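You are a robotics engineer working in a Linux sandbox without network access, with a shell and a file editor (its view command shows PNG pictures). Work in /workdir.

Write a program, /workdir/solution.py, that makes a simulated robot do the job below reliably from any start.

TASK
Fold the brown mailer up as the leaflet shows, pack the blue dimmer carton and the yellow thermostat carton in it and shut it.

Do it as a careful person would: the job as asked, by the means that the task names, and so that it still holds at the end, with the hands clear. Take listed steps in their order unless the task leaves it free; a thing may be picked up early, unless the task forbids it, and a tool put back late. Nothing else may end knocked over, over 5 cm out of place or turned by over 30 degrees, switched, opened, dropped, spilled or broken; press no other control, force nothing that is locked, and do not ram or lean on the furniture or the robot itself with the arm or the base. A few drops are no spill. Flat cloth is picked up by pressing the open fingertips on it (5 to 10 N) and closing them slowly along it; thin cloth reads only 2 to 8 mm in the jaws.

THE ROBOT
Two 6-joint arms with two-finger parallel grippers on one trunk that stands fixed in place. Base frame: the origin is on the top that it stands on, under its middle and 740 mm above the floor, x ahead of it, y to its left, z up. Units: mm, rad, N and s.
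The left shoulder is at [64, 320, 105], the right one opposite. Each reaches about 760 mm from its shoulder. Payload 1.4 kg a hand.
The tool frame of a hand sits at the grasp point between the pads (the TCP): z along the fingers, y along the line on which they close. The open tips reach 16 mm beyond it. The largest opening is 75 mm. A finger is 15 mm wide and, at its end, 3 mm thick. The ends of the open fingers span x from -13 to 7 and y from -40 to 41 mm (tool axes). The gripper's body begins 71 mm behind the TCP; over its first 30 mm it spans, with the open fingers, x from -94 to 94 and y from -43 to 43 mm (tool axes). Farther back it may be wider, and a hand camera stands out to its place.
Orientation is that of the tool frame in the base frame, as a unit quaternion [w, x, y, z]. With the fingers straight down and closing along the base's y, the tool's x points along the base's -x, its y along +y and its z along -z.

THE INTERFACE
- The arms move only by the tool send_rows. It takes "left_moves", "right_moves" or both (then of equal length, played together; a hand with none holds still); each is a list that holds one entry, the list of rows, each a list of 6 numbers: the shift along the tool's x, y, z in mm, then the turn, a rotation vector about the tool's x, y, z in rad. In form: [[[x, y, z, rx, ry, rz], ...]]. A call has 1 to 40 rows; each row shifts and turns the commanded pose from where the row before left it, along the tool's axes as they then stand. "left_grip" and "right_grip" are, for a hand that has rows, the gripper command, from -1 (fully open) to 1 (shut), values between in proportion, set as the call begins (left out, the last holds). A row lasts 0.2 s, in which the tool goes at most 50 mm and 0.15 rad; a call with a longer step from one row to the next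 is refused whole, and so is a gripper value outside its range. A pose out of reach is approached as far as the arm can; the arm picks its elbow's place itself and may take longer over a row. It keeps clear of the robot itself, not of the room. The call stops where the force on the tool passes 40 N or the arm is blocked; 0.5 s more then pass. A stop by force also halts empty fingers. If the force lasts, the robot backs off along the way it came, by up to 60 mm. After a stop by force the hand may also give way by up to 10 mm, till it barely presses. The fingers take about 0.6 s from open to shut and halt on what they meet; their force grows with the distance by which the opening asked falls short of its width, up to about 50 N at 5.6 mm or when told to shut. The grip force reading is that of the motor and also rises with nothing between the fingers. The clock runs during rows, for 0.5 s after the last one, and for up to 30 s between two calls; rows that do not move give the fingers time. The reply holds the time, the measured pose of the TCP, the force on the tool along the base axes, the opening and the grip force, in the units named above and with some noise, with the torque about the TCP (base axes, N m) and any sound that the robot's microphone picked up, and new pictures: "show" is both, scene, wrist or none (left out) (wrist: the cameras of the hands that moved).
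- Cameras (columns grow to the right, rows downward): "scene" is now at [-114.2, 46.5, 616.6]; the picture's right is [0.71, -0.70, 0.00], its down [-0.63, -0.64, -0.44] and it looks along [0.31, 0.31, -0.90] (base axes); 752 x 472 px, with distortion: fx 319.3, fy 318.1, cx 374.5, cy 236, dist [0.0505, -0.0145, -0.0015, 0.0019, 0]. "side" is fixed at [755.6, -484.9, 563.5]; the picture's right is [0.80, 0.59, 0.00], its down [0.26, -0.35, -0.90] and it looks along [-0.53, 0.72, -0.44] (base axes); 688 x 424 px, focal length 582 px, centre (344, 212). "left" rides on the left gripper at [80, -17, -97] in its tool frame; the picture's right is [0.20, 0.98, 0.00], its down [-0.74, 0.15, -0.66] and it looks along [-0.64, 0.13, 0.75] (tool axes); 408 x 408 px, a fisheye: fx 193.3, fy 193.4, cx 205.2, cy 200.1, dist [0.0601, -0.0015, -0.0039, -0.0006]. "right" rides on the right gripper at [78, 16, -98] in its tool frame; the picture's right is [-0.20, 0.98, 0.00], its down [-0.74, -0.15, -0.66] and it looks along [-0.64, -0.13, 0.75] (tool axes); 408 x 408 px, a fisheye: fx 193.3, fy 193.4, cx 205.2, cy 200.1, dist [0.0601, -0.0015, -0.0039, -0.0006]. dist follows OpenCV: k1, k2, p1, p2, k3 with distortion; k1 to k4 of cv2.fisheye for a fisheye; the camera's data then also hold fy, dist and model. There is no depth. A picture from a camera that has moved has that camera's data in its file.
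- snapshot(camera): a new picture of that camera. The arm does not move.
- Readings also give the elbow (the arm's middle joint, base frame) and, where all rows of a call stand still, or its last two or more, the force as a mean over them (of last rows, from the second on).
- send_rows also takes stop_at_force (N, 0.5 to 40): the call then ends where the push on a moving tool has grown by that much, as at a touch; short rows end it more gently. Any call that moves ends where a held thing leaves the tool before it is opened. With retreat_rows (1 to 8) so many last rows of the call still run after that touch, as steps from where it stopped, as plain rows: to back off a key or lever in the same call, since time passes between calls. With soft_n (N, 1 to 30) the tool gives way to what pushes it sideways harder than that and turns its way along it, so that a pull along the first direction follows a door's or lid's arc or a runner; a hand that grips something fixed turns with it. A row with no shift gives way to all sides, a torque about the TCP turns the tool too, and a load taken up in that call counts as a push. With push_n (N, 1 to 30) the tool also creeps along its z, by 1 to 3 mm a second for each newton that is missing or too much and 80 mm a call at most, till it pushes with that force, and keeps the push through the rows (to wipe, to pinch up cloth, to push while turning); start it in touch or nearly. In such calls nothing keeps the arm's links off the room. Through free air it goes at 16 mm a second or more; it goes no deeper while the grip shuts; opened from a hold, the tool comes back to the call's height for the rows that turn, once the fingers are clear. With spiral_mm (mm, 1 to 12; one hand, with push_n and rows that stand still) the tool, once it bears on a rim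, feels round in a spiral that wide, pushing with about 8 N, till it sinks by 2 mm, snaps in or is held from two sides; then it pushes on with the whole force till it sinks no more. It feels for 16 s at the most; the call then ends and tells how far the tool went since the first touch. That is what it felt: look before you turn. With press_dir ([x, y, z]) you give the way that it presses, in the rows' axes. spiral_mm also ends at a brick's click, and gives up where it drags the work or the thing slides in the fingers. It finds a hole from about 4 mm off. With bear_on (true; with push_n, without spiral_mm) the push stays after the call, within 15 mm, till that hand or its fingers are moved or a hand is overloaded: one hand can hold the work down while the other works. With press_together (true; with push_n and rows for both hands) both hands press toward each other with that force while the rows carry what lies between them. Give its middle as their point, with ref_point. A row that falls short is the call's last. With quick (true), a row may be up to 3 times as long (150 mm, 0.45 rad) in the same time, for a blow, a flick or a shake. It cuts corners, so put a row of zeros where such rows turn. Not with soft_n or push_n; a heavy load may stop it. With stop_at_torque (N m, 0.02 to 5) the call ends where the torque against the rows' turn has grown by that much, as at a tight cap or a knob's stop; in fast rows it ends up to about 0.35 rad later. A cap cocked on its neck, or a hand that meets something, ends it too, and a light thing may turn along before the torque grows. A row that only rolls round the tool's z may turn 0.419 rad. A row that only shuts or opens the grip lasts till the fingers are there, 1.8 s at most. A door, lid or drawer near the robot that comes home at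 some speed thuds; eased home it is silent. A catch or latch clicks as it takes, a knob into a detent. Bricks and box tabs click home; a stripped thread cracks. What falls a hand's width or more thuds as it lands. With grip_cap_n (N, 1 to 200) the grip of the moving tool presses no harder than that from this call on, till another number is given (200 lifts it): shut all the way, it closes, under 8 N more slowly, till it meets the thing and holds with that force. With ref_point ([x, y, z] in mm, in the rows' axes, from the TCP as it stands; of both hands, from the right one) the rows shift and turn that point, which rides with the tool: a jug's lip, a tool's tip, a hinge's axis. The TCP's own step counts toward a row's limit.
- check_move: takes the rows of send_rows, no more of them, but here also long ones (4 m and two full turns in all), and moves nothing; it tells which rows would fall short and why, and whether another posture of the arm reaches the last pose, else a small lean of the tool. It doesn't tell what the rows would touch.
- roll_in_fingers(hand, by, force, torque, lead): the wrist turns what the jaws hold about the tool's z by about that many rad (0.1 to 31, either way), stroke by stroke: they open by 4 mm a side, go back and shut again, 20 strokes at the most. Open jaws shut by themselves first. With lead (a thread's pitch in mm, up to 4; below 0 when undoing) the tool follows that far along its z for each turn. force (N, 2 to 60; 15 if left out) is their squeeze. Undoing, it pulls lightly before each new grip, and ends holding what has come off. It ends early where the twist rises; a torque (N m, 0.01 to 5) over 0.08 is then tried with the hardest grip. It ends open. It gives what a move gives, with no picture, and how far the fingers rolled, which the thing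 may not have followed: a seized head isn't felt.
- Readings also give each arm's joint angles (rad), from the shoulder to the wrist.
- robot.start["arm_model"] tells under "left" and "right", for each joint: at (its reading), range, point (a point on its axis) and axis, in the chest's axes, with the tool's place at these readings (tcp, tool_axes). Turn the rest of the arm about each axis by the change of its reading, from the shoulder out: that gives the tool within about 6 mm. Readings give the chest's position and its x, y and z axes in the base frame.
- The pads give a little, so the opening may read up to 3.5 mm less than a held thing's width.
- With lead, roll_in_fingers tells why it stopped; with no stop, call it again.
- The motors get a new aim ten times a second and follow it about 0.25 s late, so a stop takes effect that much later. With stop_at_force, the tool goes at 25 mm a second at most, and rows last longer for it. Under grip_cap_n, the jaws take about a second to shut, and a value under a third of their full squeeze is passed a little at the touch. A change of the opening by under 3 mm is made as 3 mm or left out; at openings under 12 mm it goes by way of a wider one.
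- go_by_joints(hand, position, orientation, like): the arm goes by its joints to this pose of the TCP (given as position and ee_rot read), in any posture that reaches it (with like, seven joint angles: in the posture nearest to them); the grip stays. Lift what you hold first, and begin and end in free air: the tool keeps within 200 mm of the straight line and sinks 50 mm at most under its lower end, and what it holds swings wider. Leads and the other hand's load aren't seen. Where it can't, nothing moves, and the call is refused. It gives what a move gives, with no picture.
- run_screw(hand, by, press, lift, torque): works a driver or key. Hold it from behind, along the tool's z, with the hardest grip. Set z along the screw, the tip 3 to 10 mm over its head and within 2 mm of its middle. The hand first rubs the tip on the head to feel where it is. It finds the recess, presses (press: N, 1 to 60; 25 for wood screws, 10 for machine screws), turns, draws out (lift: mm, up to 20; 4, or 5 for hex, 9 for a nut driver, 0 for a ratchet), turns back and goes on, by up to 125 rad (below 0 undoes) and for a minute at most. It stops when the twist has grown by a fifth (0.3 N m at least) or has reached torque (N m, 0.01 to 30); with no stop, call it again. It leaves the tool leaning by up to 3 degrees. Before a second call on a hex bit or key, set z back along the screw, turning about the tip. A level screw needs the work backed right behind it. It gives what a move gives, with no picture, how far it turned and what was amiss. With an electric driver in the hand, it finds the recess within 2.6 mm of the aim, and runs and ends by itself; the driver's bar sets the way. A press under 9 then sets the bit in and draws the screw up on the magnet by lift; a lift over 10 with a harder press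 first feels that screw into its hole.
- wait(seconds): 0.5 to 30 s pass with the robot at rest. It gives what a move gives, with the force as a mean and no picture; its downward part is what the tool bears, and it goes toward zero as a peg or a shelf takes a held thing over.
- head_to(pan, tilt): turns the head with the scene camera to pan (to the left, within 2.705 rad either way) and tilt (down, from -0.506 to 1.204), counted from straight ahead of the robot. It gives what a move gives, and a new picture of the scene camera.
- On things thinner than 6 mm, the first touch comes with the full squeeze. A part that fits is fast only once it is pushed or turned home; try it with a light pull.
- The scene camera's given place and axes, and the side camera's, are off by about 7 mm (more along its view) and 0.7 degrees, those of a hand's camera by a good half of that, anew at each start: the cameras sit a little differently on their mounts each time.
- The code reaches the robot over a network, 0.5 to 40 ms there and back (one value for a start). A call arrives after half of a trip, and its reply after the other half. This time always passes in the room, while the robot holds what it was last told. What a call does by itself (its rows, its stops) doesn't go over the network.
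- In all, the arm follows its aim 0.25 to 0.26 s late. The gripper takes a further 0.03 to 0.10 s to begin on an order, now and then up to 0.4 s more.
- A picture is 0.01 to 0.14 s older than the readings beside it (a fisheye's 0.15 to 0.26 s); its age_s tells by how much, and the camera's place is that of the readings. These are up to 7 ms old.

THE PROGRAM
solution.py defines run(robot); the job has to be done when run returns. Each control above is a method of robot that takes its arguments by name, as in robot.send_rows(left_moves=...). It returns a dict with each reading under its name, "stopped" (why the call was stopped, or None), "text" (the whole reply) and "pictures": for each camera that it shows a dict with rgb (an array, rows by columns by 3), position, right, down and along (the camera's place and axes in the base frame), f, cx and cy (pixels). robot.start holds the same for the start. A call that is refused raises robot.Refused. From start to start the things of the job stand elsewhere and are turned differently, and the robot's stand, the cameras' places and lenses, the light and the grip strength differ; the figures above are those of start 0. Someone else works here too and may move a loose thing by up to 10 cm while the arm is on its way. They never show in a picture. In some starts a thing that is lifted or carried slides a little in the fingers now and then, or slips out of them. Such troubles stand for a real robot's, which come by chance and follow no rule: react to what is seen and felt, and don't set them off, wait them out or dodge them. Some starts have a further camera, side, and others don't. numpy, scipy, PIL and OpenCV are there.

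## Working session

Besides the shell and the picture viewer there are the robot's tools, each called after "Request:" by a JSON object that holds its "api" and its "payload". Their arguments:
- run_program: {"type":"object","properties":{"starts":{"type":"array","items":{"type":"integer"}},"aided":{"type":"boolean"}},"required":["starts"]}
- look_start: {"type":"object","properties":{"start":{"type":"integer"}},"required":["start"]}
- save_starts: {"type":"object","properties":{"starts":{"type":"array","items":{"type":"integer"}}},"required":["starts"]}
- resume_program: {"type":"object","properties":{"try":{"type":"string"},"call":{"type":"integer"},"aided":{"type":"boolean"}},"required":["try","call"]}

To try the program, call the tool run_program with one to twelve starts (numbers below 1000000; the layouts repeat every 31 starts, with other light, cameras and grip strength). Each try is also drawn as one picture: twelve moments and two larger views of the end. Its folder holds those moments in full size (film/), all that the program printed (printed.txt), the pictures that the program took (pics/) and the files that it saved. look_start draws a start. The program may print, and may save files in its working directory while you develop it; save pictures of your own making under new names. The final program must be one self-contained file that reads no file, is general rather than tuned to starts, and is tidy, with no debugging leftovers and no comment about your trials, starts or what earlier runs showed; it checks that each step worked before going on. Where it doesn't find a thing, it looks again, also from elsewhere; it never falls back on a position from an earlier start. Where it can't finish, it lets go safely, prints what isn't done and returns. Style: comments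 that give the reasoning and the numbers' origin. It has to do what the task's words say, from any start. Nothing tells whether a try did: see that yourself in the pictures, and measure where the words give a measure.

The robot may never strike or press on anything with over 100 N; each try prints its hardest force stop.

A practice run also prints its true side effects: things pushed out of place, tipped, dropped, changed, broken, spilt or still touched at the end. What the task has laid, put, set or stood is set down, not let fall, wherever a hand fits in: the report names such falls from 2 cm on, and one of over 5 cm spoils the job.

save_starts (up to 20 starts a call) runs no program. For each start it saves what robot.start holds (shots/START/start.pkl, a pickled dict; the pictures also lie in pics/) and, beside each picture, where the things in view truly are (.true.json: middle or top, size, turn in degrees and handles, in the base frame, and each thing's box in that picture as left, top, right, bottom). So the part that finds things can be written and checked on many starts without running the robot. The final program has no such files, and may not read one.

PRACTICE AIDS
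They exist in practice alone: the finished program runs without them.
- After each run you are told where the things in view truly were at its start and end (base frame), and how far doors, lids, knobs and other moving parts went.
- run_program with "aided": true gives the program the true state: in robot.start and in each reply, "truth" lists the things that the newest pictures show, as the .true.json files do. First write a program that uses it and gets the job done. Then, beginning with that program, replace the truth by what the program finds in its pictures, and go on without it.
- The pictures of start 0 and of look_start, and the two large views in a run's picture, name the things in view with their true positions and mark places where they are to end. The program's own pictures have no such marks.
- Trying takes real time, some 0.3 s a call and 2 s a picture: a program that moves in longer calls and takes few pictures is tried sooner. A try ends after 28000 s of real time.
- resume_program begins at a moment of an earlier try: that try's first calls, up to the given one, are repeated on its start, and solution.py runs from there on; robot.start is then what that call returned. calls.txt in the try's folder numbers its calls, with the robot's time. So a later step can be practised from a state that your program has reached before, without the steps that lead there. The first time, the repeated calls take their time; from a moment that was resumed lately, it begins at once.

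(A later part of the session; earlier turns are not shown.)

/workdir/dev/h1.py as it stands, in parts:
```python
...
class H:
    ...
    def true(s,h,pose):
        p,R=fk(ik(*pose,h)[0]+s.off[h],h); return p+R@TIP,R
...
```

```bash
cd /workdir && cat src/f_fold.py
```

```text
# ------------------------------------------------------------------ folding

class Rehearsal:
    """Stands in for the Body, moves nothing, and notes the least room that a step leaves to the joints."""

    def __init__(self, body, enough=-9):
        self.arms, self.enough, self.room, self.tightest, self.balls = body.arms, enough, 9, None, {}

    def move(self, paths, **_):
        for arm, poses in paths.items():
            for pose in poses if isinstance(poses, list) else [poses]:
                q, room = arm.solve(pose)
                self.balls[arm] = arm.balls(q, 30)
                if len(self.balls) == 2:
                    room = min(room, (gap_between(*self.balls.values()) - 10) / 200)
                if room < self.room:
                    self.room, self.tightest = room, (arm, pose)
        if self.room < self.enough:
            raise Trouble('no room')

    def travel(self, arm, pose, opening):
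        self.move({arm: pose})

    def touch(self, poses):
        self.move(poses)
        return list(poses)

    def holds(self, arm, least=0):
        return True

    def where(self, arm, expected):
        return expected


class Hand:
    """One hand at the mailer. Steps are written in mailer axes; side = -1 mirrors them in X.
    A waypoint is (point, attitude) or (point, attitude, force). The point is that of the trailing fingertip.
    An attitude is (tilt, toward, camera, pitch): the first three as for tool(), and by the pitch the
    fingertips swing away from the camera's side. Where toward is None, the point lies midway between the fingertips."""

    def __init__(self, body, arm, mailer, side):
        self.body, self.arm, self.mailer, self.side, self.opening = body, arm, mailer, side, 0

    def axes(self):
        return rot_z(self.mailer.pose[2]) @ np.diag([self.side, 1, 1])

    def pose(self, point, attitude, force=None):
        (tilt, toward, camera, pitch), yaw = attitude, self.mailer.pose[2]
        lead, camera = (90 + self.side * ((a or 0) - 90) for a in (toward, camera))
        R = rot_z(yaw) @ tool(tilt, lead, camera) @ rot([0, -pitch * RAD, 0])
        ahead = R[:, 1] * np.sign(R[:, 1] @ rot_z(yaw + lead * RAD)[:, 0]) * (toward is not None)
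        pose = placed(self.mailer.pose, [0, 0, 0]) + self.axes() @ point + ahead * self.opening / 2, R
        return pose if force is None else self.arm.loaded(pose, self.axes() @ force)

    def miss(self, point, attitude):
        """From a waypoint to where the fingertips are, in mailer axes."""
        expected = self.pose(point, attitude)[0]
        return self.axes().T @ (self.body.where(self.arm, expected) - expected)

    def go(self, *waypoints, opening=None, **options):
        if opening is not None:
            self.opening, options['grip'] = opening, {self.arm: opening}
        self.body.move({self.arm: [self.pose(*w) for w in waypoints]}, **options)

    def follow(self, *waypoints, **options):
        """Go through waypoints one at a time, and make up at each for what the fingertips fell short by at the last:
        the creases' forces are known only roughly, and the arm is soft."""
        lag = np.zeros(3)
        for point, attitude, *force in waypoints:
            self.go((point + lag, attitude, *force), **options)
            lag -= .8 * self.miss(point, attitude)
            lag *= min(1, 30 / (np.linalg.norm(lag) + 1e-9))
            self.body.note(f'follow {point} lag {lag}')
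        return lag

    def reach(self, point, attitude, opening=0):
        self.opening = opening or 0
        self.body.travel(self.arm, self.pose(point, attitude), opening)

    def touch(self, point, attitude):
        self.body.touch({self.arm: self.pose(point, attitude)})

    def bear(self, point, attitude, force):
        """Set the fingertips on the card from right above and press on it."""
        self.go((point + 8 * UP, attitude), step=15, rest=0)
        self.go((point, attitude), (point, attitude, force), step=7)

    def grip(self, point, attitude, what):
        self.go((point, attitude), opening=0, rest=3)
        if not self.body.holds(self.arm):
            raise Trouble(f'the fingers missed the {what}')


class Crease:
    """A crease that lies on the table, by one of its points and the way in which its panel lies when flat."""

    def __init__(self, point, away):
        self.point, self.away = vec(*point, MID), vec(*away, 0)

    def ray(self, angle):
        return self.away * cosd(angle) + UP * sind(angle)

    def at(self, angle, radius, outside=0):
        """A point of the panel when it is folded to `angle`, or a point so far off its outer side."""
        return self.point + self.ray(angle) * radius - self.ray(angle + 90) * outside

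    def push(self, angle, radius, attitude, force=0, down=0):
        """The waypoint of a fingertip that pushes the panel to `angle`."""
        return self.at(angle, radius, 3), attitude, self.ray(angle + 90) * force - down * UP


def prise(hand, crease, length, attitude, angle, push, lift):
    """Lift a flap that lies flat by its bare edge, far enough to leave it standing a little open. No fingertip
    fits under the card, so it is pushed against the edge, thrice as hard as it has to lift, and holds by friction."""
    def edge(a, push, lift, inward=0):
        return crease.at(a, length + 2 - inward, .5), attitude, crease.ray(a + 90) * lift - crease.ray(a) * push

    before = crease.at(0, length + 14, .5)
    for _ in range(4):
        hand.touch(before, attitude)
        # It slides up to the edge while it bears on the table, so that it meets the edge at its very foot.
        hand.go((before, attitude, -4 * UP), edge(0, 4, -4, 8), edge(0, push, -4), step=8)
        hand.go(*(edge(a, push, lift) for a in np.linspace(0, angle, 4)[1:]), step=14)
        # Had it slipped off, the push would have carried the hand some 4 mm a newton past the edge.
        point = edge(angle, 0, 0)[0]
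        held = np.linalg.norm(point + hand.miss(point, attitude) - crease.point) > length - 2 * push
        hand.body.note(f'lifted {held}')
        back = [edge(angle - 8, 0, 0)] if held else [(edge(min(angle + 15, 42), 0, 0)[0], attitude)]
        hand.go(*back, (edge(angle - 8, 0, 0, -20)[0], attitude), (before + 8 * crease.away + 25 * UP, attitude), step=20)
        if held:
            return
    raise Trouble('a flap could not be lifted by its edge')


def take_edge(hand, crease, length, attitude, depth, what):
    """Grip a panel whose edge stands a little off the table. The hand cannot lie flatter than 36 degrees,
    so one finger goes under the edge and lifts the panel that far first."""
    hand.go((crease.at(0, length + 24) + 28 * UP, attitude), (crease.at(0, length + 16) + 9 * UP, attitude),
            (crease.at(0, length - 16) + 9 * UP, attitude), step=10, rest=0, opening=50)
    hand.go(*((crease.at(a, length - 25), attitude) for a in (12, 24, 36)), (crease.at(36, length - depth), attitude), step=16)
    hand.body.note('under')
    hand.grip(crease.at(38, length - depth), attitude, what)


def press_over(wall, toward, pitch, tilts):
    """Waypoints that press a wall on to 160 degrees, from where it springs back to upright. From 140 degrees on its
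    ears bear on the side flaps, so that takes 30 N; the push is kept so steep that the mailer does not slide."""
    return [wall.push(a, 50, (tilt, toward, 0, pitch), force, down)
            for tilt, (a, force, down) in zip(tilts, ((135, 5, 4), (148, 12, 5), (160, 26, 4)))]


def raise_back_wall(body, mailer, side):
    """Stand the back wall up, and leave the front wall a little open."""
    front, back = (Hand(body, arm, mailer, side) for arm in body.arms[::side])
    floor, front_wall, back_wall = Crease((-52, 59), (0, -1)), Crease((-52, -59), (0, -1)), Crease((-15, 59), (0, 1))

    # The back wall's crease is broken first, by lifting the floor. A crease is weaker once it has been bent;
    # lifted from the lid's end, the lid's own crease would give and the wall would never rise.
    on_wall, steep, upright = vec(-20, 92, 4), (15, -90, 0, 8), (4, 90, 0, 3)
    back.reach(on_wall + 45 * UP, steep)
    front.reach(floor.at(0, 210) + 45 * UP, upright)
    back.bear(on_wall, steep, vec(0, -5, -26))
    prise(front, floor, 180.3, upright, 39, 11, 3)

    # That leaves the front wall's edge in the air. Gripped and brought down again, it holds the mailer.
    def gripped(angle):
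        return front_wall.at(angle, 30), (90 - angle, 90, 0, 8)

    take_edge(front, floor, 180.3, gripped(38)[1], 32, 'front wall')
    front.go(*((floor.at(a, 118) + front_wall.ray(40) * 30, gripped(40)[1]) for a in (25, 12, 0)), (*gripped(40), -5 * UP), step=12)
    back.go((on_wall, steep), (on_wall + 60 * UP, steep), (vec(0, 220, 95), (25, -90, 0, 15)), (vec(0, 310, 85), (40, -90, 0, 20)))
    front.go((*gripped(55), vec(0, 8, -20)), step=10)
    body.note('held')

    # The back wall has no free edge: swung up by the tuck, it leaves room under the lid to push the wall itself.
    chain, low = Crease((10, 59), (0, 1)), (52, -90, 0, 14)

    def swung(angle, radius):
        return chain.at(angle, radius), (min(90 - angle, 54), -90, 0, min(14 + angle / 2, 30))

    take_edge(back, chain, 232.5, low, 45, 'tuck')
    back.go(*(swung(a, 187) for a in (50, 65, 80, 95, 80, 65, 50)), step=22, rest=0)
    back.go(swung(48, 186), opening=40, rest=2)
    back.go(swung(46, 255), (vec(10, 290, 110), (48, -90, 0, 25)))
    back.go((vec(0, 250, 40), low), (vec(-15, 130, 22), low), (vec(-15, 90, 42), low), back_wall.push(88, 52, low),
            back_wall.push(105, 52, low, 4), opening=0, step=15)
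    body.note('pushed')
    front.go((*gripped(35), vec(0, 10, -16)), step=10)                 # ducks under the lid
    back.go(back_wall.push(120, 51, (44, -90, 0, 14), 4, 2), *press_over(back_wall, -90, 14, (36, 30, 24)), step=7, rest=2)
    body.note('pressed')
    back.go(*(back_wall.push(a, 50, (tilt, -90, 0, 14)) for a, tilt in ((140, 34), (120, 44), (100, 52))),
            (vec(-15, 110, 45), low), (vec(0, 215, 50), low), step=15)
    front.go(gripped(35), step=12, rest=0)
    front.go((front_wall.at(24, 34, 2), gripped(38)[1]), opening=40, rest=1)
    front.go((front_wall.at(28, 85), gripped(38)[1]), (vec(-30, -190, 55), (40, 90, 0, 8)))
    mailer.angles.update(back=82, front=24)


def raise_front_wall(body, mailer, side):
    """Push the front wall over, from under its raised edge. The holder stands on the floor, before the lid."""
    hand, holder = (Hand(body, arm, mailer, side) for arm in body.arms[::side])
    wall, low = Crease((-52, -59), (0, -1)), (46, 90, 0, 4)
    on_floor, steep = vec(70, 8, 4), (10, 180, 0, 10)
    hand.reach(wall.at(0, 95) + 35 * UP, low)
    holder.reach(on_floor + vec(10, 0, 70), steep)
    holder.bear(on_floor, steep, vec(0, -3, -25))
    body.note('held')
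    hand.go((wall.at(0, 76) + 11 * UP, low), (wall.at(0, 51) + 11 * UP, low), step=10, rest=0)
    hand.follow(*(wall.push(a, 50, low, force) for a, force in ((40, 3), (60, 5), (80, 5), (100, 5), (120, 5), (137, 6))), step=8)
    hand.go(wall.push(146, 50, (41, 90, 0, 4), 15), wall.push(150, 50, (41, 90, 0, 4), 26), step=8, rest=2)
    body.note('pressed')
    hand.go(*(wall.push(a, 50, low) for a in (140, 120, 95)), (wall.at(50, 70), low), (wall.at(40, 120), (35, 90, 0, 8)), step=15)
    holder.go((on_floor, steep), (on_floor + vec(10, 0, 70), steep))
    mailer.angles['front'] = 82


def carry(body, mailer, side, goal):
    """Take the mailer by its standing front wall and slide it to the goal pose."""
    hand = Hand(body, body.arms[::side][1], mailer, side)
    wall, angle = Crease((45, -59), (0, -1)), mailer.angles['front']
    attitude = (90 - angle, 90, 0, 15)
    hand.reach(wall.at(angle, 90, 25), attitude, 50)
    hand.go((wall.at(angle, 35, 25), attitude), step=15, rest=0)
    hand.grip(wall.at(angle, 35), attitude, 'front wall')
    body.note('gripped')
    start, path = mailer.pose, []
    for u in np.linspace(0, 1, 7)[1:]:
        mailer.pose = start + np.r_[(goal - start)[:2], wrap(goal[2] - start[2])] * u
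        path.append(hand.pose(wall.at(angle, 35) + 2 * UP, attitude))
    body.move({hand.arm: path}, step=15)
    body.note('turned')
    hand.go((wall.at(angle, 34, 20), attitude), opening=40, rest=2)
    hand.go((wall.at(angle, 90, 20), attitude))
```

```bash
cd /workdir && cat src/g_side.py src/h_pack.py dev/harness.py dev/common.py
```

```text
# ------------------------------------------------------------------ the double side walls

ON_FLOOR, LEANING = vec(-25, -10, 4), (20, 0, -90, 15)          # where the holder stands while a side is made
ASTRIDE = (0, None, -90, 15)                                    # a finger on either side of a side wall


def fold_ears(hand):
    """Sweep both ears of one side round past square, so far that they stay within reach of the outer wall."""
    def swept(end, angle, attitude):
        # Half way up and near the free end: lower, the fingertip wedges under the ear; higher, it tips the wall.
        ray, ahead = vec(cosd(angle), -end * sind(angle), 0), vec(-sind(angle), -end * cosd(angle), 0)
        return vec(90, end * 65, 35) + 44 * ray - 5 * ahead, attitude, 2.5 * ahead * (angle > -20)

    front = [swept(-1, a, (tilt, toward, -90, 0)) for a, tilt, toward in (
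        (-40, 48, 125), (0, 48, 125), (35, 50, 140), (70, 50, 165), (105, 48, 180), (130, 47, 178), (150, 47, 178))]
    hand.reach(front[0][0] + vec(15, -15, 50), front[0][1])
    hand.go(*front, step=10)
    hand.go(front[-3][:2], (vec(125, -10, 50), front[3][1]), (vec(175, 30, 60), (50, 180, -90, 0)), step=18, rest=0)
    back = [swept(1, a, attitude) for a, attitude in (
        (-40, (50, 180, -90, 0)), (0, (50, 180, -90, 0)), (35, (50, 178, -92, 0)), (70, (48, 160, -105, 0)), (105, (46, 140, -115, 0)),
        (130, (44, 125, -115, 0)), (150, (44, 118, -115, 0)))]
    hand.go((vec(175, 95, 42), back[0][1]), step=18, rest=0)
    hand.go(*back, step=10)
    hand.go(back[-3][:2], (vec(125, 5, 55), back[3][1]), (vec(180, 0, 70), (35, 180, -90, 5)), step=18)
    hand.mailer.angles.update({ear + '+-'[hand.side < 0]: 72 for ear in ('front ear', 'back ear')})


def right_walls(hand):
    """Push the front and back walls upright again: a crease sticks anywhere within 10 degrees of its rest."""
    low, ahead = (50, 180, -90, 0), (40, 130, -90, 0)
    hand.go((vec(175, 40, 110), low), (vec(165, 135, 105), low), (vec(112, 135, 105), low), step=25, rest=0)
    hand.go((vec(112, 62, 108), low), step=12)
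    hand.body.note('back')
    hand.go((vec(112, 110, 105), low), (vec(170, 110, 105), low), (vec(160, -70, 105), ahead), (vec(85, -110, 60), ahead),
            (vec(75, -100, 48), ahead), step=25, rest=0)
    hand.go((vec(75, -60, 50), ahead, vec(0, 2, 0)), step=10)
    hand.body.note('front')
    hand.go((vec(80, -95, 52), ahead), (vec(150, -100, 85), ahead), (vec(215, -70, 90), (35, 180, -90, 5)), step=25, rest=0)


def crease_side(hand):
    """Lift the side flap, take it by the inner wall and bend that up against the outer one."""
    outer, inner, upright = Crease((93.3, -12), (1, 0)), Crease((161, -12), (1, 0)), (4, 180, -90, 3)

    def gripped(lift, angle):
        return outer.at(lift, 67) + outer.ray(angle) * 31, (90 - angle, 180, -90, 8)

    hand.go((inner.at(0, 85) + 45 * UP, upright))
    prise(hand, inner, 62, upright, 52, 11, 3)
    hand.body.note('prised')
    take_edge(hand, inner, 62, gripped(0, 38)[1], 31, 'inner wall')
    for lift, angle, thrust in ((12, 55, 6), (25, 75, 15), (38, 95, 15), (48, 110, 12), (30, 112, 0), (10, 112, 0)):
        hand.go((*gripped(lift, angle), -outer.ray(lift) * thrust), step=10)
        hand.body.note(f'twisted {lift} {angle}')
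    point, attitude = gripped(22, 76)
    hand.go((point, attitude), step=12, rest=0)
    hand.go((point + vec(20, 0, 0), attitude), opening=45, rest=2)
    hand.go((point + vec(40, 0, 45), attitude))
    hand.body.note('released')


def draw_walls(holder):
    """Hold both long walls upright with one hand. They rest 10 degrees open, and then the ears' corners stand too
    high for the side wall to close over them. Both far ears fit in one grip, and stroked down they pull the walls in."""
    across = (0, None, -90, 27)
    holder.go((vec(-98, 4, 90), across), opening=44, rest=0)
    lag = holder.follow((vec(-98, 4, 50), across), (vec(-96, 4, 20), across), step=15)
    holder.body.note('round ears')
    holder.go((vec(-91, 4, 20) + lag, across), opening=0, rest=6, grip_cap_n=6)
    holder.body.note('gripped', 'left')
    for z in (14, 8, 2, -4):
        holder.go((vec(-91, 4, z) + lag, across), step=3, rest=2)
        holder.body.note('drawn')
        if getattr(holder.body.robot, 'T', {}).get('back wall', {}).get('now', 0) > 85: break
    holder.go((vec(-91, 4, z - 6) + lag, across), opening=0, rest=4, grip_cap_n=200)


def roll_side(hand):
    """Push the outer wall up; then one finger keeps it there, and the other rolls the inner wall down over the ears."""
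    outer, low = Crease((93.3, -15), (1, 0)), (50, 180, -90, 8)
    hand.go((outer.at(0, 125) + 50 * UP, low), opening=0, rest=0)
    hand.go((outer.at(0, 90) + 14 * UP, low), (outer.at(0, 76) + 9 * UP, low), (outer.at(0, 56) + 9 * UP, low), step=10, rest=0)
    hand.go(*(outer.push(a, 55, low, 4) for a in (35, 55, 72)), (vec(116, -15, 70), low), (vec(106, -15, 84), low), step=10)
    hand.body.note('up')
    # The jaws open with the leading finger on the inner wall, which yields; on the outer wall it would stick. That finger
    # stays within 20 mm of the wall's top at first: there the first of the two creases bears much the greater moment.
    for opening, x, z, tilt, push, down in ((34, 130, 58, 45, 1, 0), (34, 105, 57, 45, 5, 3), (34, 96, 50, 45, 4, 8), (30, 96, 46, 33, 3, 9),
                                            (30, 96, 42, 22, 3, 8), (48, 95, 38, 14, 3, 2), (36, 95, 26, 8, 3, 2), (24, 96, 16, 3, 0, 0)):
        hand.go((vec(x, -15, z), (tilt, 180, -90, 15), vec(-push, 0, -down)), opening=opening, step=8, rest=2)
        hand.body.note(f'rolled {opening} {z}')
    # A hard pinch brings the tabs over their slots, but jams the inner wall; a light one, stroked down, draws them in.
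    clicks = hand.body.clicks
    hand.go((vec(90, -15, 21), ASTRIDE), opening=0, rest=5)
    hand.go((vec(90, -15, 21), ASTRIDE), opening=0, rest=3, grip_cap_n=7)
    hand.go((vec(90, -15, -2), ASTRIDE), step=3, rest=2)
    hand.body.note('stroked')
    hand.go((vec(90, -15, 12), ASTRIDE), opening=30, rest=2, grip_cap_n=200)
    hand.go((vec(90, -15, 85), ASTRIDE), rest=0)
    hand.go((vec(90, -15, 75), ASTRIDE), opening=0, rest=2)
    hand.go((vec(90, -15, 66), ASTRIDE), (vec(90, -15, 66), ASTRIDE, -18 * UP), step=5, rest=2)
    hand.go((vec(90, -15, 90), ASTRIDE))
    hand.body.note('pressed')
    return hand.body.clicks > clicks


# ------------------------------------------------------------------ packing

class Carton:
    """A carton: its size (across, along, high), its pose with Y along it, and the height that it lies at."""

    def __init__(self, name, size, berth):
        self.name, self.size, self.berth, self.pose, self.foot = name, vec(*size), berth, None, 0

    def cloud(self):
        box = np.mgrid[-.5:.5:4j, -.5:.5:5j, 0:1:2j].reshape(3, -1).T
        return placed(self.pose, box * self.size + self.foot * UP)


CARRYING = (0, None, -90, 25)            # pitched, so that the hand's plate clears the standing lid


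def pack(body, mailer, carton, arm):
    """Take a carton across its width and set it on the mailer's floor."""
    hand, width = Hand(body, arm, carton, 1), carton.size[0]
    low = vec(0, 0, carton.foot + 3)
    hand.reach(low + 50 * UP, CARRYING, 75)
    hand.go((low + 12 * UP, CARRYING), step=15, rest=0)
    hand.touch(low, CARRYING)
    hand.go((low + 2 * UP, CARRYING), rest=1)
    hand.go((low + 2 * UP, CARRYING), opening=0, rest=6, grip_cap_n=25)
    body.note('gripped')
    hand.go((low + 45 * UP, CARRYING), step=15)
    body.things.remove(carton)
    hand, down = Hand(body, arm, mailer, 1), vec(carton.berth, 4, 8)
    hand.reach(down + vec(0, -8, 88), CARRYING, None)
    hand.follow((down + vec(0, -3, 80), CARRYING), (down + 15 * UP, CARRYING), step=15)
    hand.go((down - 5 * UP, CARRYING), step=5, rest=2)
    body.note('set')
    hand.go((down - 2 * UP, CARRYING), opening=width + 9, rest=4, grip_cap_n=200)
    hand.go((down + vec(0, -8, 88), CARRYING), step=18)
    body.note('packed')

# ================================================================== DEV HARNESS
import pickle, time, traceback
np.set_printoptions(precision=1, suppress=True, linewidth=220)
_OUT = open('out.txt', 'w')
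def P(*a): print(*a, file=_OUT, flush=True)
class Spy:
    def __init__(s, robot):
        s._r = robot; s.start = robot.start; s.Refused = robot.Refused; s.T = {}; s.log = []; s.n = 0; s.t = 0; s.body = None; s.tag = ''
        s.note('start', {}, robot.start)
    def note(s, name, k, r):
        s.t = r.get('t', s.t)
        if r.get('truth'):
            s.T = {t['name'].replace('brown mailer ', ''): t for t in r['truth']}
            if 'brown mailer' in s.T: s.M = s.T['brown mailer']
        cm = {a.name: (a.command, a.offset.copy(), a.mount) for a in s.body.arms} if s.body else None
        s.log.append(dict(n=s.n, name=name, tag=s.tag, args={a: b for a, b in k.items() if 'moves' not in a}, reply=dict(r), cmd=cm))
        if r.get('stopped') or 'out of reach' in r.get('text', ''):
            P(f'  !! call {s.n} {s.tag}:', (r.get('stopped') or [l for l in r['text'].split('\n') if 'reach' in l][0])[:260])
        for l in r.get('text', '').split('\n'):
            if any(w in l for w in ('sound', 'click', 'heard', 'thud')): P(f'  ~~ call {s.n} {s.tag}:', l[:160])
    def __getattr__(s, name):
        def f(**k):
            r = getattr(s._r, name)(**k); s.n += 1; s.note(name, k, r); return r
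        return f
    def pose(s): return vec(*s.M['centre'][:2], s.M['yaw'] * RAD)
    def ang(s, n): return s.T[n]['now'] if n in s.T else float('nan')
    def hinges(s):
        sh = lambda n: ''.join(w[0] for w in n.split())
        return ' '.join(f"{sh(n)}={v['now']:.0f}" for n, v in sorted(s.T.items()) if abs(v.get('now', 0)) > 1.5)
    def rep(s, tag, *arms):
        t = f'{s.n} {tag}:'
        if hasattr(s, 'M'):
            m = s.pose(); Rm = rot_z(m[2]); c = vec(m[0], m[1], 0)
            for a in arms:
                p = a.pose()[0]
                t += f" {a.name[0]} {Rm.T @ (p - c)} e{Rm.T @ (p - a.aim()[0])} F{Rm.T @ a.force} w{a.opening:.0f}"
            t += f" | M{s.M['centre'][:2]} {s.M['yaw']} t{s.M['tilt']} " + s.hinges()
        P(t)
def main(f):
    def run(robot):
        spy = Spy(robot); t0 = time.process_time()
        try: f(spy)
        except Exception as e: P('EXC', ' < '.join(f'{f.name}:{f.lineno}' for f in traceback.extract_tb(e.__traceback__)[:0:-1]), repr(e)[:200])
        P(f'calls {spy.n} t {spy.t} cpu {time.process_time() - t0:.0f}')
        pickle.dump(spy.log, open('log.pkl', 'wb'))
    return run
def parks(b): return {a:(vec(230,-a.side*400,110),tool(10,-a.side*30,180)) for a in b.arms}
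def park(b,*arms):
    for a in arms or b.arms: b.travel(a,parks(b)[a],75)
def survey_poses(arm,pose,count):
    mid=placed(pose,[0,30,0]); out=[]
    for dx,dy,z,tilt,turn,cam in [(50,0,100,10,0,0),(20,70,70,30,-50,40),(80,-50,80,25,70,70),(60,60,100,15,60,-10),(0,-40,60,35,-20,20),(90,10,60,20,-80,80)][:count]:
        p=vec(np.clip(mid[0],200,260)+dx,arm.side*np.clip(arm.side*mid[1]+dy,-260,80),z)
        az=np.arctan2(*(p-arm.shoulder)[1::-1])/RAD
        for extra in range(0,60,10):
            T=tool(tilt+extra/2,az+arm.side*turn*(1-extra/60),180+arm.side*cam*(1-extra/60))
            if arm.solve((p,T))[1]>.1: out.append((p,T)); break
    return out
def prepare(r,goal):
    b=r.body=Body(r); L,R=b.arms
    park(b)
    S=Survey(b); S.poses.append(r.pose())
    def scene(): return View(b.take(r.head_to(pan=0.,tilt=1.15))['pictures']['scene'])
    def rp(): P(L.offset/([RAD]*6+[1]*3),R.offset/([RAD]*6+[1]*3),S.head_shift,(S.poses[-1]-r.pose())*[1,1,1/RAD])
    P('scene',S.add(scene()))
    for a in b.arms:
        P(a.name,S.survey(a,survey_poses(a,S.poses[-1],3))); park(b,a); rp()
    for k in range(7):
        m=r.pose(); turn=wrap(goal[2]-m[2]); d=np.linalg.norm(placed(goal,PIVOT)-placed(m,PIVOT))
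        if abs(turn)<4*RAD and d<15: break
        for u in (1,.7,.5,.35,.25):
            sub=between(m,goal,u); pl=plan_stroke(b,m,sub,lambda p:p[0]<380)
            if pl: break
        stroke(b,pl); scene(); P('stroke',u,sub*[1,1,1/RAD],r.pose()*[1,1,1/RAD],[(rot_z(-m[2])@(p[0][0]-placed(m,[0,0,0]))).round() for p in pl.values()],L.offset[8].round(1),R.offset[8].round(1))
    park(b)
    v=scene(); S.poses.append(r.pose()); P('scene',S.add(v))
    for a in b.arms:
        P(a.name,S.survey(a,survey_poses(a,S.poses[-1],3))); park(b,a); rp()
    return b,S
def dump(r,b,S=None):
    st=dict(n=r.n,M=r.M,arms=[(a.offset,a.mount,a.command) for a in b.arms],head=S.head_shift if S else getattr(b,'head_shift',None),m=S.poses[-1] if S else b.m)
    pickle.dump(st,open(f'state{r.n}.pkl','wb')); P('STATE',r.n)
def restore(r):
    st=pickle.loads(STATE); s=dict(r.start); s['pictures']={h:dict(rgb=np.zeros((9,9,3),np.uint8),dist=[0]*5,f=1,cx=0,cy=0,right=[1,0,0],down=[0,1,0],along=[0,0,1],position=[0,0,0]) for h in('left','right')}
    r.start=s; b=r.body=Body(r); r.n=st['n']; r.M=st['M']; b.head_shift=st['head']; b.m=st['m']
    for a,(o,m,c) in zip(b.arms,st['arms']): a.offset,a.mount,a.command=o,m,c
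    return b

def at(m,point,tilt,toward,camera):
    return placed(m,point), rot_z(m[2])@tool(tilt,toward,camera)
def lower(pose,width):
    """pose whose lower fingertip (middle of its end) is at pose's point"""
    p,R=pose; y=R[:,1]*np.sign(R[2,1]); return p+y*(width/2+1.5)-R[:,0]*1,R
def shots(b,*cams):
    for c in cams: b.robot.snapshot(camera=c)
def pit(pose,a): return pose[0],pose[1]@rot([0,-a*RAD,0])
def _note(b,tag,*cams):
    r=b.robot; shots(b,'scene',*(cams or getattr(b,'cams',()))); r.rep(tag,*[a for a in b.arms if a.name[0] in getattr(b,'who','lr')])
Body.note=_note
if 'Rehearsal' in globals(): Rehearsal.note=lambda *a:None
def goto(b,goal,tol=8):
    r=b.robot
    for k in range(7):
        m=r.pose(); turn=wrap(goal[2]-m[2]); d=np.linalg.norm(placed(goal,PIVOT)-placed(m,PIVOT))
        if abs(turn)<3*RAD and d<tol: break
        for u in (1.15,.7,.5,.35,.25):
            sub=between(m,goal,u); pl=plan_stroke(b,m,sub,lambda p:p[0]<360)
            if pl: break
        stroke(b,pl); park(b); shots(b,'scene'); P('stroke',u,sub*[1,1,1/RAD],r.pose()*[1,1,1/RAD])
        if not hasattr(r._r,'snapshot') or type(r._r).__name__=='Fake': break
    b.m=r.pose()

def truth_angles(r):
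    out={}
    for n,v in r.T.items():
        if 'now' not in v: continue
        w=n.split(); sd={'right':'+','left':'-'}.get(w[0],''); k=' '.join(w[1:] if sd else w)
        k={'front wall':'front','back wall':'back','tuck flap':'tuck','outer wall':'outer','wall top':'top','inner wall':'inner','lid wing':'wing'}.get(k,k)
        out[k+sd]=v['now']
    return out
def see(b):
    r=b.robot; shots(b,'scene'); b.M.pose=r.pose(); b.M.angles.update(truth_angles(r)); b.m=r.pose()
def resume(r):
    b=restore(r); b.M=Mailer(b.m); b.things=[b.M]; b.cams=['side']; see(b); return b
def _mark(b):
    r=b.robot
    if type(r._r).__name__!='Fake': see(b)
    dump(r,b)
Body.mark=_mark
Rehearsal.mark=lambda *a:None
```

```bash
cd /workdir; cat tmp/dry.py tmp/g2.py; ls runs/061_start8 runs/061_start8/film
```

```text
# dry run against an ideal robot: checks code, reach and row limits. dry.py START [x y yaw]
import sys,pickle,json,glob,os,numpy as np
sys.path.insert(0,'/workdir'); os.chdir('/workdir/tmp')
import solution as S
from scipy.spatial.transform import Rotation as Rot
class Fake:
    class Refused(Exception): pass
    def __init__(s,st):
        s.start=pickle.load(open(f'../shots/{st}/start.pkl','rb')); s.start['truth']=json.load(open(f'../shots/{st}/pics/000_scene.true.json'))['things']
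        if len(sys.argv)>2:
            m=[t for t in s.start['truth'] if t['name']=='brown mailer'][0]; m['centre'][:2]=map(float,sys.argv[2:4]); m['yaw']=float(sys.argv[4])
        s.cur=dict(s.start); s.cur['stopped']=None; s.cur['text']=''; s.track=[]
    def send_rows(s,**k):
        for h in('left','right'):
            if h+'_moves' in k:
                p=np.array(s.cur[h+'_position'],float);R=S.from_quat(s.cur[h+'_ee_rot']); assert len(k[h+'_moves'][0])<=40
                if h+'_grip' in k: s.cur[h+'_gripper_width']=37.5*(1-k[h+'_grip'])
                for r in k[h+'_moves'][0]:
                    assert np.linalg.norm(r[:3])<=50 and np.linalg.norm(r[3:])<=.15,r
                    p=p+R@r[:3];R=R@S.rot(r[3:])
                q=Rot.from_matrix(R).as_quat(); s.cur[h+'_position']=list(p); s.cur[h+'_ee_rot']=[q[3],*q[:3]]
        return dict(s.cur)
    def __getattr__(s,n): return lambda **k:dict(s.cur)
F=Fake(int(sys.argv[1]))
if hasattr(S,"STATE"):
    st=pickle.loads(S.STATE)
    for h,(o,m,c) in zip(("left","right"),st["arms"]):
        q=Rot.from_matrix(c[1]).as_quat()
        for d in (F.cur,F.start): d[h+"_position"]=list(c[0]); d[h+"_ee_rot"]=[q[3],*q[:3]]
S.Arm.loaded=lambda s,p,f:p
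S.Body.holds=lambda *a,**k:True
S.run(F)
#S.run(Fake(int(sys.argv[1])))
t=open('out.txt').read().split('\n'); print('\n'.join(t[-int(os.environ.get('N',8)):]))
import sys,pickle; sys.path.insert(0,'/workdir'); import os; os.chdir('/workdir/tmp')
from solution import *
st=pickle.load(open('../shots/8/start.pkl','rb'))
class R_: start=st
b=Body(R_); M=Mailer(vec(295,0,-90*RAD))
for hy,hp in ((-15,15),(4,24),(-15,24),(-15,32),(15,10),(20,5)):
  for wy,wp in ((-15,15),(0,8),(0,15)):
    h=Hand(b,b.right,M,1); q,r0=h.arm.solve(h.pose(vec(90,hy,30),(0,None,-90,hp))); B=h.arm.balls(q,10); out=[]
    for o,x,z,t in ((50,95,40,14),(36,95,26,8),(24,96,16,3),(0,90,18,0),(0,90,85,0)):
        w=Hand(b,b.left,M,-1); w.opening=o; q,r=w.arm.solve(w.pose(vec(x,wy,z),(t,180,-90,wp))); out.append((round(gap_between(B,w.arm.balls(q,o))),round(r,2)))
    print(hy,hp,round(r0,2),round(gap_between(B,np.pad(Mailer(M.pose,dict(back=87)).cloud()[np.where(Mailer(M.pose,dict(back=87)).cloud()[:,2]>70)],((0,0),(0,1))))),'|',wy,wp,out)
runs/061_start8:
calls.txt
film
film.png
log.pkl
out.txt
pics
printed.txt
solution.py
state453.pkl

runs/061_start8/film:
00_498s.png
01_526s.png
02_562s.png
03_562s.png
04_582s.png
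05_583s.png
06_589s.png
07_604s.png
08_613s.png
09_614s.png
10_623s.png
11_623s.png
```

View /workdir/runs/061_start8/film.png

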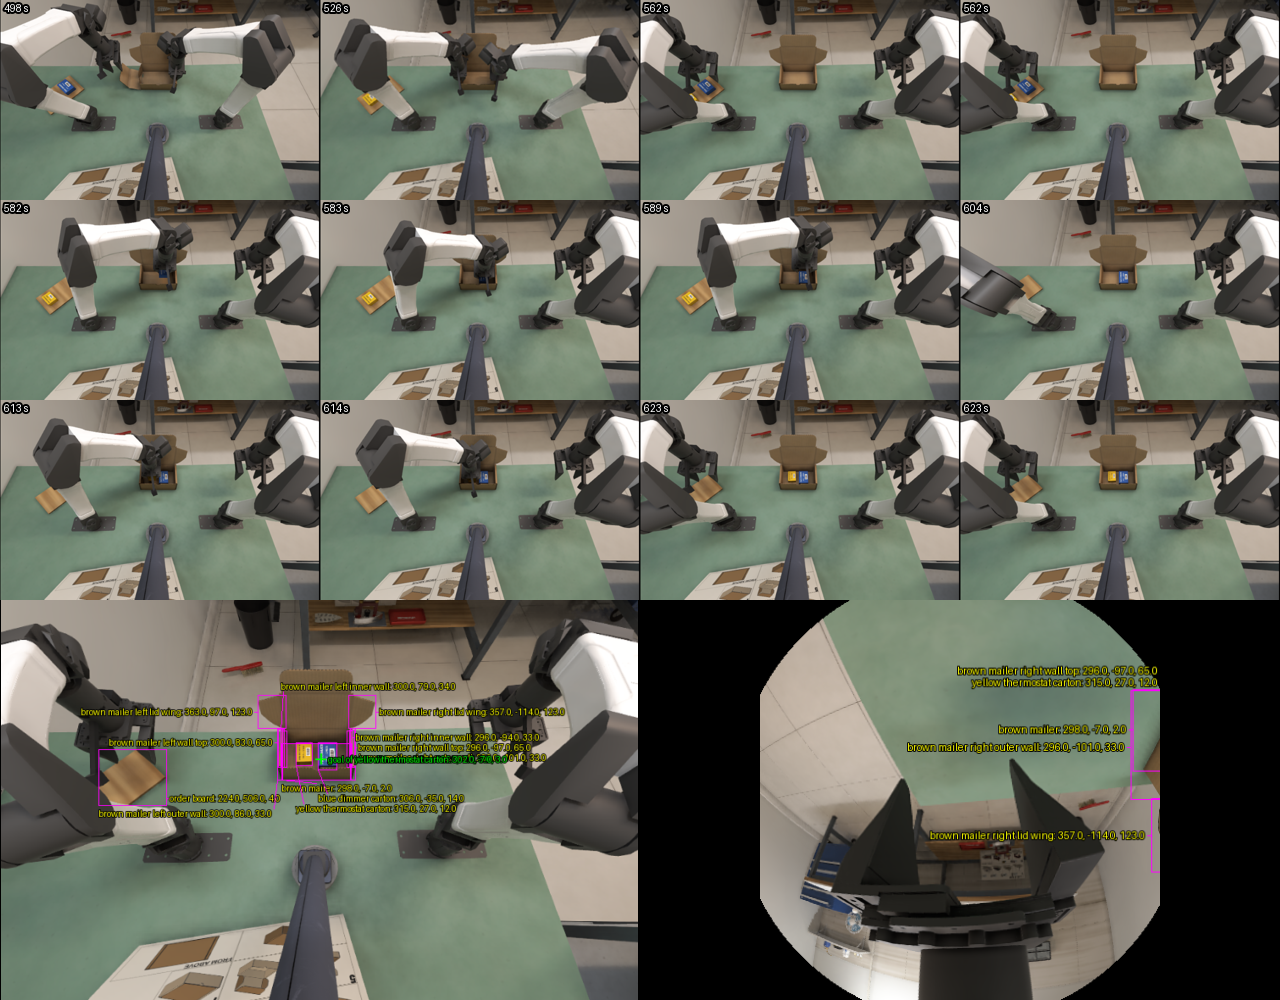

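```bash
cd /workdir && cat runs/061_start8/out.txt | cut -c1-250; python3 -c "
import json
d=json.load(open('shots/8/pics/000_scene.true.json'))
for t in d['things']: print({k:v for k,v in t.items() if k not in('box',)})
" | cut -c1-330; cat dev/sheet.py
```

```text
[(np.float64(-0.9525361779697881), 90), (np.float64(0.17440682368901428), -90)]
[(np.float64(-0.9494400872498305), 90), (np.float64(0.16276656522801447), -90)]
422 gripped: l [-476.4  -56.5   11.9] e[-2.3 -2.3 -1.1] F[ 0.3  0.2 -0.5] w50 | M[298.0, -7.0] -91.0 t0 lbe=90 lfe=90 liw=94 low=90 lwt=85 rbe=90 rfe=90 riw=89 rlw=2 row=90 rwt=90
426 follow [27.  1. 88.] lag [ 0.9  3.6 -0.2]: l [25.9 -3.5 88.2] e[-1.1 -4.5  0.2] F[8.1 4.  2.4] w50 | M[298.0, -7.0] -91.0 t0 bw=89 fw=89 liw=94 lwt=85 rbe=90 rfe=90 riw=89 rlw=2 row=90 rwt=90
428 follow [27.  4. 23.] lag [ 1.1  3.8 -0.7]: l [26.7  3.8 23.7] e[-1.2 -3.8  0.9] F[-1.  -2.4 -0.1] w50 | M[298.0, -7.0] -91.0 t0 bw=89 fw=89 lfe=90 liw=94 low=90 lwt=85 rbe=90 rfe=90 riw=89 row=90 rwt=90
430 set: l [27.2  2.1  9.5] e[ 0.2 -1.9  6.5] F[1.  1.  4.2] w50 | M[298.0, -7.0] -91.0 t0 bw=89 fw=89 lbe=90 lfe=90 liw=94 low=90 rbe=90 rfe=90 riw=89 row=90 rwt=90
433 packed: l [25.3 -5.3 93.1] e[-1.7 -1.3 -2.9] F[8.4 5.8 2.2] w60 | M[298.0, -7.0] -91.0 t0 bw=89 fw=89 liw=94 lwt=85 rbe=90 rfe=90 riw=89 rlw=2 row=90 rwt=90
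blue dimmer carton [27.9  8.5 14. ] 91.0
440 gripped: l [-533.5 -123.3   12.2] e[-0.6 -1.  -0.8] F[-0.7  0.1 -0.3] w42 | M[298.0, -7.0] -91.0 t0 bw=89 fw=89 lfe=90 low=90 rbe=90 rfe=90 riw=89 rlw=2 row=90 rwt=90
444 follow [-35.   1.  88.] lag [0.5 2.7 0.7]: l [-35.6  -2.4  87.1] e[-0.6 -3.4 -0.9] F[6.2 3.  3.2] w42 | M[298.0, -7.0] -91.0 t0 bw=89 fw=89 lbe=90 lfe=90 liw=94 low=90 lwt=85 riw=89 rwt=90
446 follow [-35.   4.  23.] lag [ 0.2  3.3 -1.3]: l [-34.6   3.3  25.5] e[-0.1 -3.4  1.8] F[-2.4 -1.8 -2. ] w42 | M[298.0, -7.0] -91.0 t0 bw=89 fw=89 lbe=90 lfe=90 liw=94 low=90 lwt=85 rfe=90 riw=89 row=90 rwt=90
448 set: l [-35.6   2.4   8.1] e[-0.6 -1.6  5.1] F[0.7 0.4 4.3] w42 | M[298.0, -7.0] -91.0 t0 bw=89 fw=89 lbe=90 lfe=90 liw=94 low=90 lwt=85 rbe=90 rfe=90 riw=89 row=90
451 packed: l [-36.4  -5.3  92.8] e[-1.4 -1.3 -3.2] F[ 0.3  1.6 -1.2] w51 | M[298.0, -7.0] -91.0 t0 bw=89 fw=89 lbe=90 lfe=90 liw=94 low=90 lwt=85 riw=89 rwt=90
yellow thermostat carton [-34.3  16.4  12. ] 92.0
STATE 453
calls 454 t 623.0 cpu 1
{'name': 'brown mailer', 'centre': [219.0, 135.0, 2.0], 'size': [186.0, 118.0, 3.0], 'yaw': 94.0, 'tilt': 0, 'foot_top_z': [0.0, 3.0]}
{'name': 'blue dimmer carton', 'centre': [252.0, 468.0, 19.0], 'size': [75.0, 50.0, 22.0], 'yaw': 48.0, 'tilt': 0, 'foot_top_z': [8.0, 30.0]}
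{'name': 'brown mailer inside', 'top': [215.0, 135.0, 3.0], 'size': [142.0, 91.0], 'yaw': 94.0}
{'name': 'yellow thermostat carton', 'centre': [185.0, 528.0, 17.0], 'size': [62.0, 42.0, 18.0], 'yaw': 48.0, 'tilt': 0, 'foot_top_z': [8.0, 26.0]}
{'name': 'order board', 'centre': [220.0, 497.0, 4.0], 'size': [130.0, 190.0, 8.0], 'yaw': 48.0, 'tilt': 0, 'foot_top_z': [0.0, 8.0]}
{'name': 'brown mailer left inner wall', 'centre': [233.0, -59.0, 2.0], 'handles': [[235.0, -82.0, 2.0]], 'moves': 'turns', 'axis': [-1.0, -0.07, 0.0], 'pivot': [231.0, -28.0, 2.0], 'now': 0.0, 'shut_open': [90.0, 0.0]}
{'name': 'brown mailer left wall top', 'centre': [230.0, -25.0, 2.0], 'moves': 'turns', 'axis': [-1.0, -0.07, 0.0], 'pivot': [230.0, -21.0, 2.0], 'now': 0.0, 'shut_open': [90.0, 0.0]}
{'name': 'brown mailer left front ear', 'centre': [316.0, 25.0, 2.0], 'handles': [[314.0, 4.0, 2.0]], 'moves': 'turns', 'axis': [-1.0, -0.07, 0.0], 'pivot': [316.0, 52.0, 2.0], 'now': -0.0, 'shut_open': [90.0, 0.0]}
{'name': 'brown mailer left outer wall', 'centre': [228.0, 10.0, 2.0], 'moves': 'turns', 'axis': [-1.0, -0.07, 0.0], 'pivot': [226.0, 42.0, 2.0], 'now': -0.0, 'shut_open': [90.0, 0.0]}
{'name': 'brown mailer right inner wall', 'centre': [205.0, 328.0, 2.0], 'handles': [[203.0, 352.0, 2.0]], 'moves': 'turns', 'axis': [1.0, 0.07, 0.0], 'pivot': [207.0, 297.0, 2.0], 'now': 0.0, 'shut_open': [90.0, 0.0]}
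{'name': 'brown mailer right wall top', 'centre': [207.0, 294.0, 2.0], 'moves': 'turns', 'axis': [1.0, 0.07, 0.0], 'pivot': [208.0, 291.0, 2.0], 'now': 0.0, 'shut_open': [90.0, 0.0]}
{'name': 'brown mailer left back ear', 'centre': [138.0, 12.0, 2.0], 'handles': [[144.0, -8.0, 2.0]], 'moves': 'turns', 'axis': [-1.0, -0.07, 0.0], 'pivot': [134.0, 39.0, 2.0], 'now': 0.0, 'shut_open': [90.0, 0.0]}
{'name': 'brown mailer right back ear', 'centre': [122.0, 244.0, 2.0], 'handles': [[124.0, 265.0, 2.0]], 'moves': 'turns', 'axis': [1.0, 0.07, 0.0], 'pivot': [121.0, 218.0, 2.0], 'now': 0.0, 'shut_open': [90.0, 0.0]}
{'name': 'brown mailer right outer wall', 'centre': [210.0, 259.0, 2.0], 'moves': 'turns', 'axis': [1.0, 0.07, 0.0], 'pivot': [212.0, 228.0, 2.0], 'now': -0.0, 'shut_open': [90.0, 0.0]}
# contact sheet of a run's pictures: sheet.py run cam1,cam2 [first last] [scale] [cols]
import sys,glob,cv2,numpy as np,os
run=sys.argv[1]
if run=='L': run=sorted(glob.glob('runs/*'),key=lambda d:int(os.path.basename(d).split('_')[0]))[-1]
elif not run.startswith('runs'): run=glob.glob('runs/%03d_*'%int(run))[0]
cams=sys.argv[2].split(',');a,b=(int(sys.argv[3]),int(sys.argv[4])) if len(sys.argv)>3 else (1,9999)
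Hh=int(sys.argv[5]) if len(sys.argv)>5 else 300; Wd=int(sys.argv[6]) if len(sys.argv)>6 else 1500
fs=[f for f in sorted(glob.glob(run+'/pics/*.png')) if os.path.basename(f)[:-4].split('_')[1] in cams and a<=int(os.path.basename(f).split('_')[0])<=b]
if cams==['film']: fs=sorted(glob.glob(run+'/film/*.png'))[a:b+1]
rows=[[]];w=0
for f in fs:
    im=cv2.imread(f)
    if 'CROP' in os.environ and im.shape[1]>500:
        x0,y0,x1,y1=map(int,os.environ['CROP'].split(','));im=im[y0:y1,x0:x1]
    im=(255*(im/255.)**.8).astype(np.uint8)
    im=cv2.resize(im,(im.shape[1]*Hh//im.shape[0],Hh),interpolation=cv2.INTER_AREA if Hh<im.shape[0] else cv2.INTER_CUBIC);cv2.putText(im,os.path.basename(f)[:-4],(3,14),0,.5,(0,255,255),1)
    if w+im.shape[1]>Wd: rows.append([]);w=0
    rows[-1].append(im);w+=im.shape[1]
rows=[np.hstack(r) for r in rows if r];W=max(r.shape[1] for r in rows)
cv2.imwrite('tmp/s.png',np.vstack([np.pad(r,((0,0),(0,W-r.shape[1]),(0,0))) for r in rows]));print(len(fs))
```

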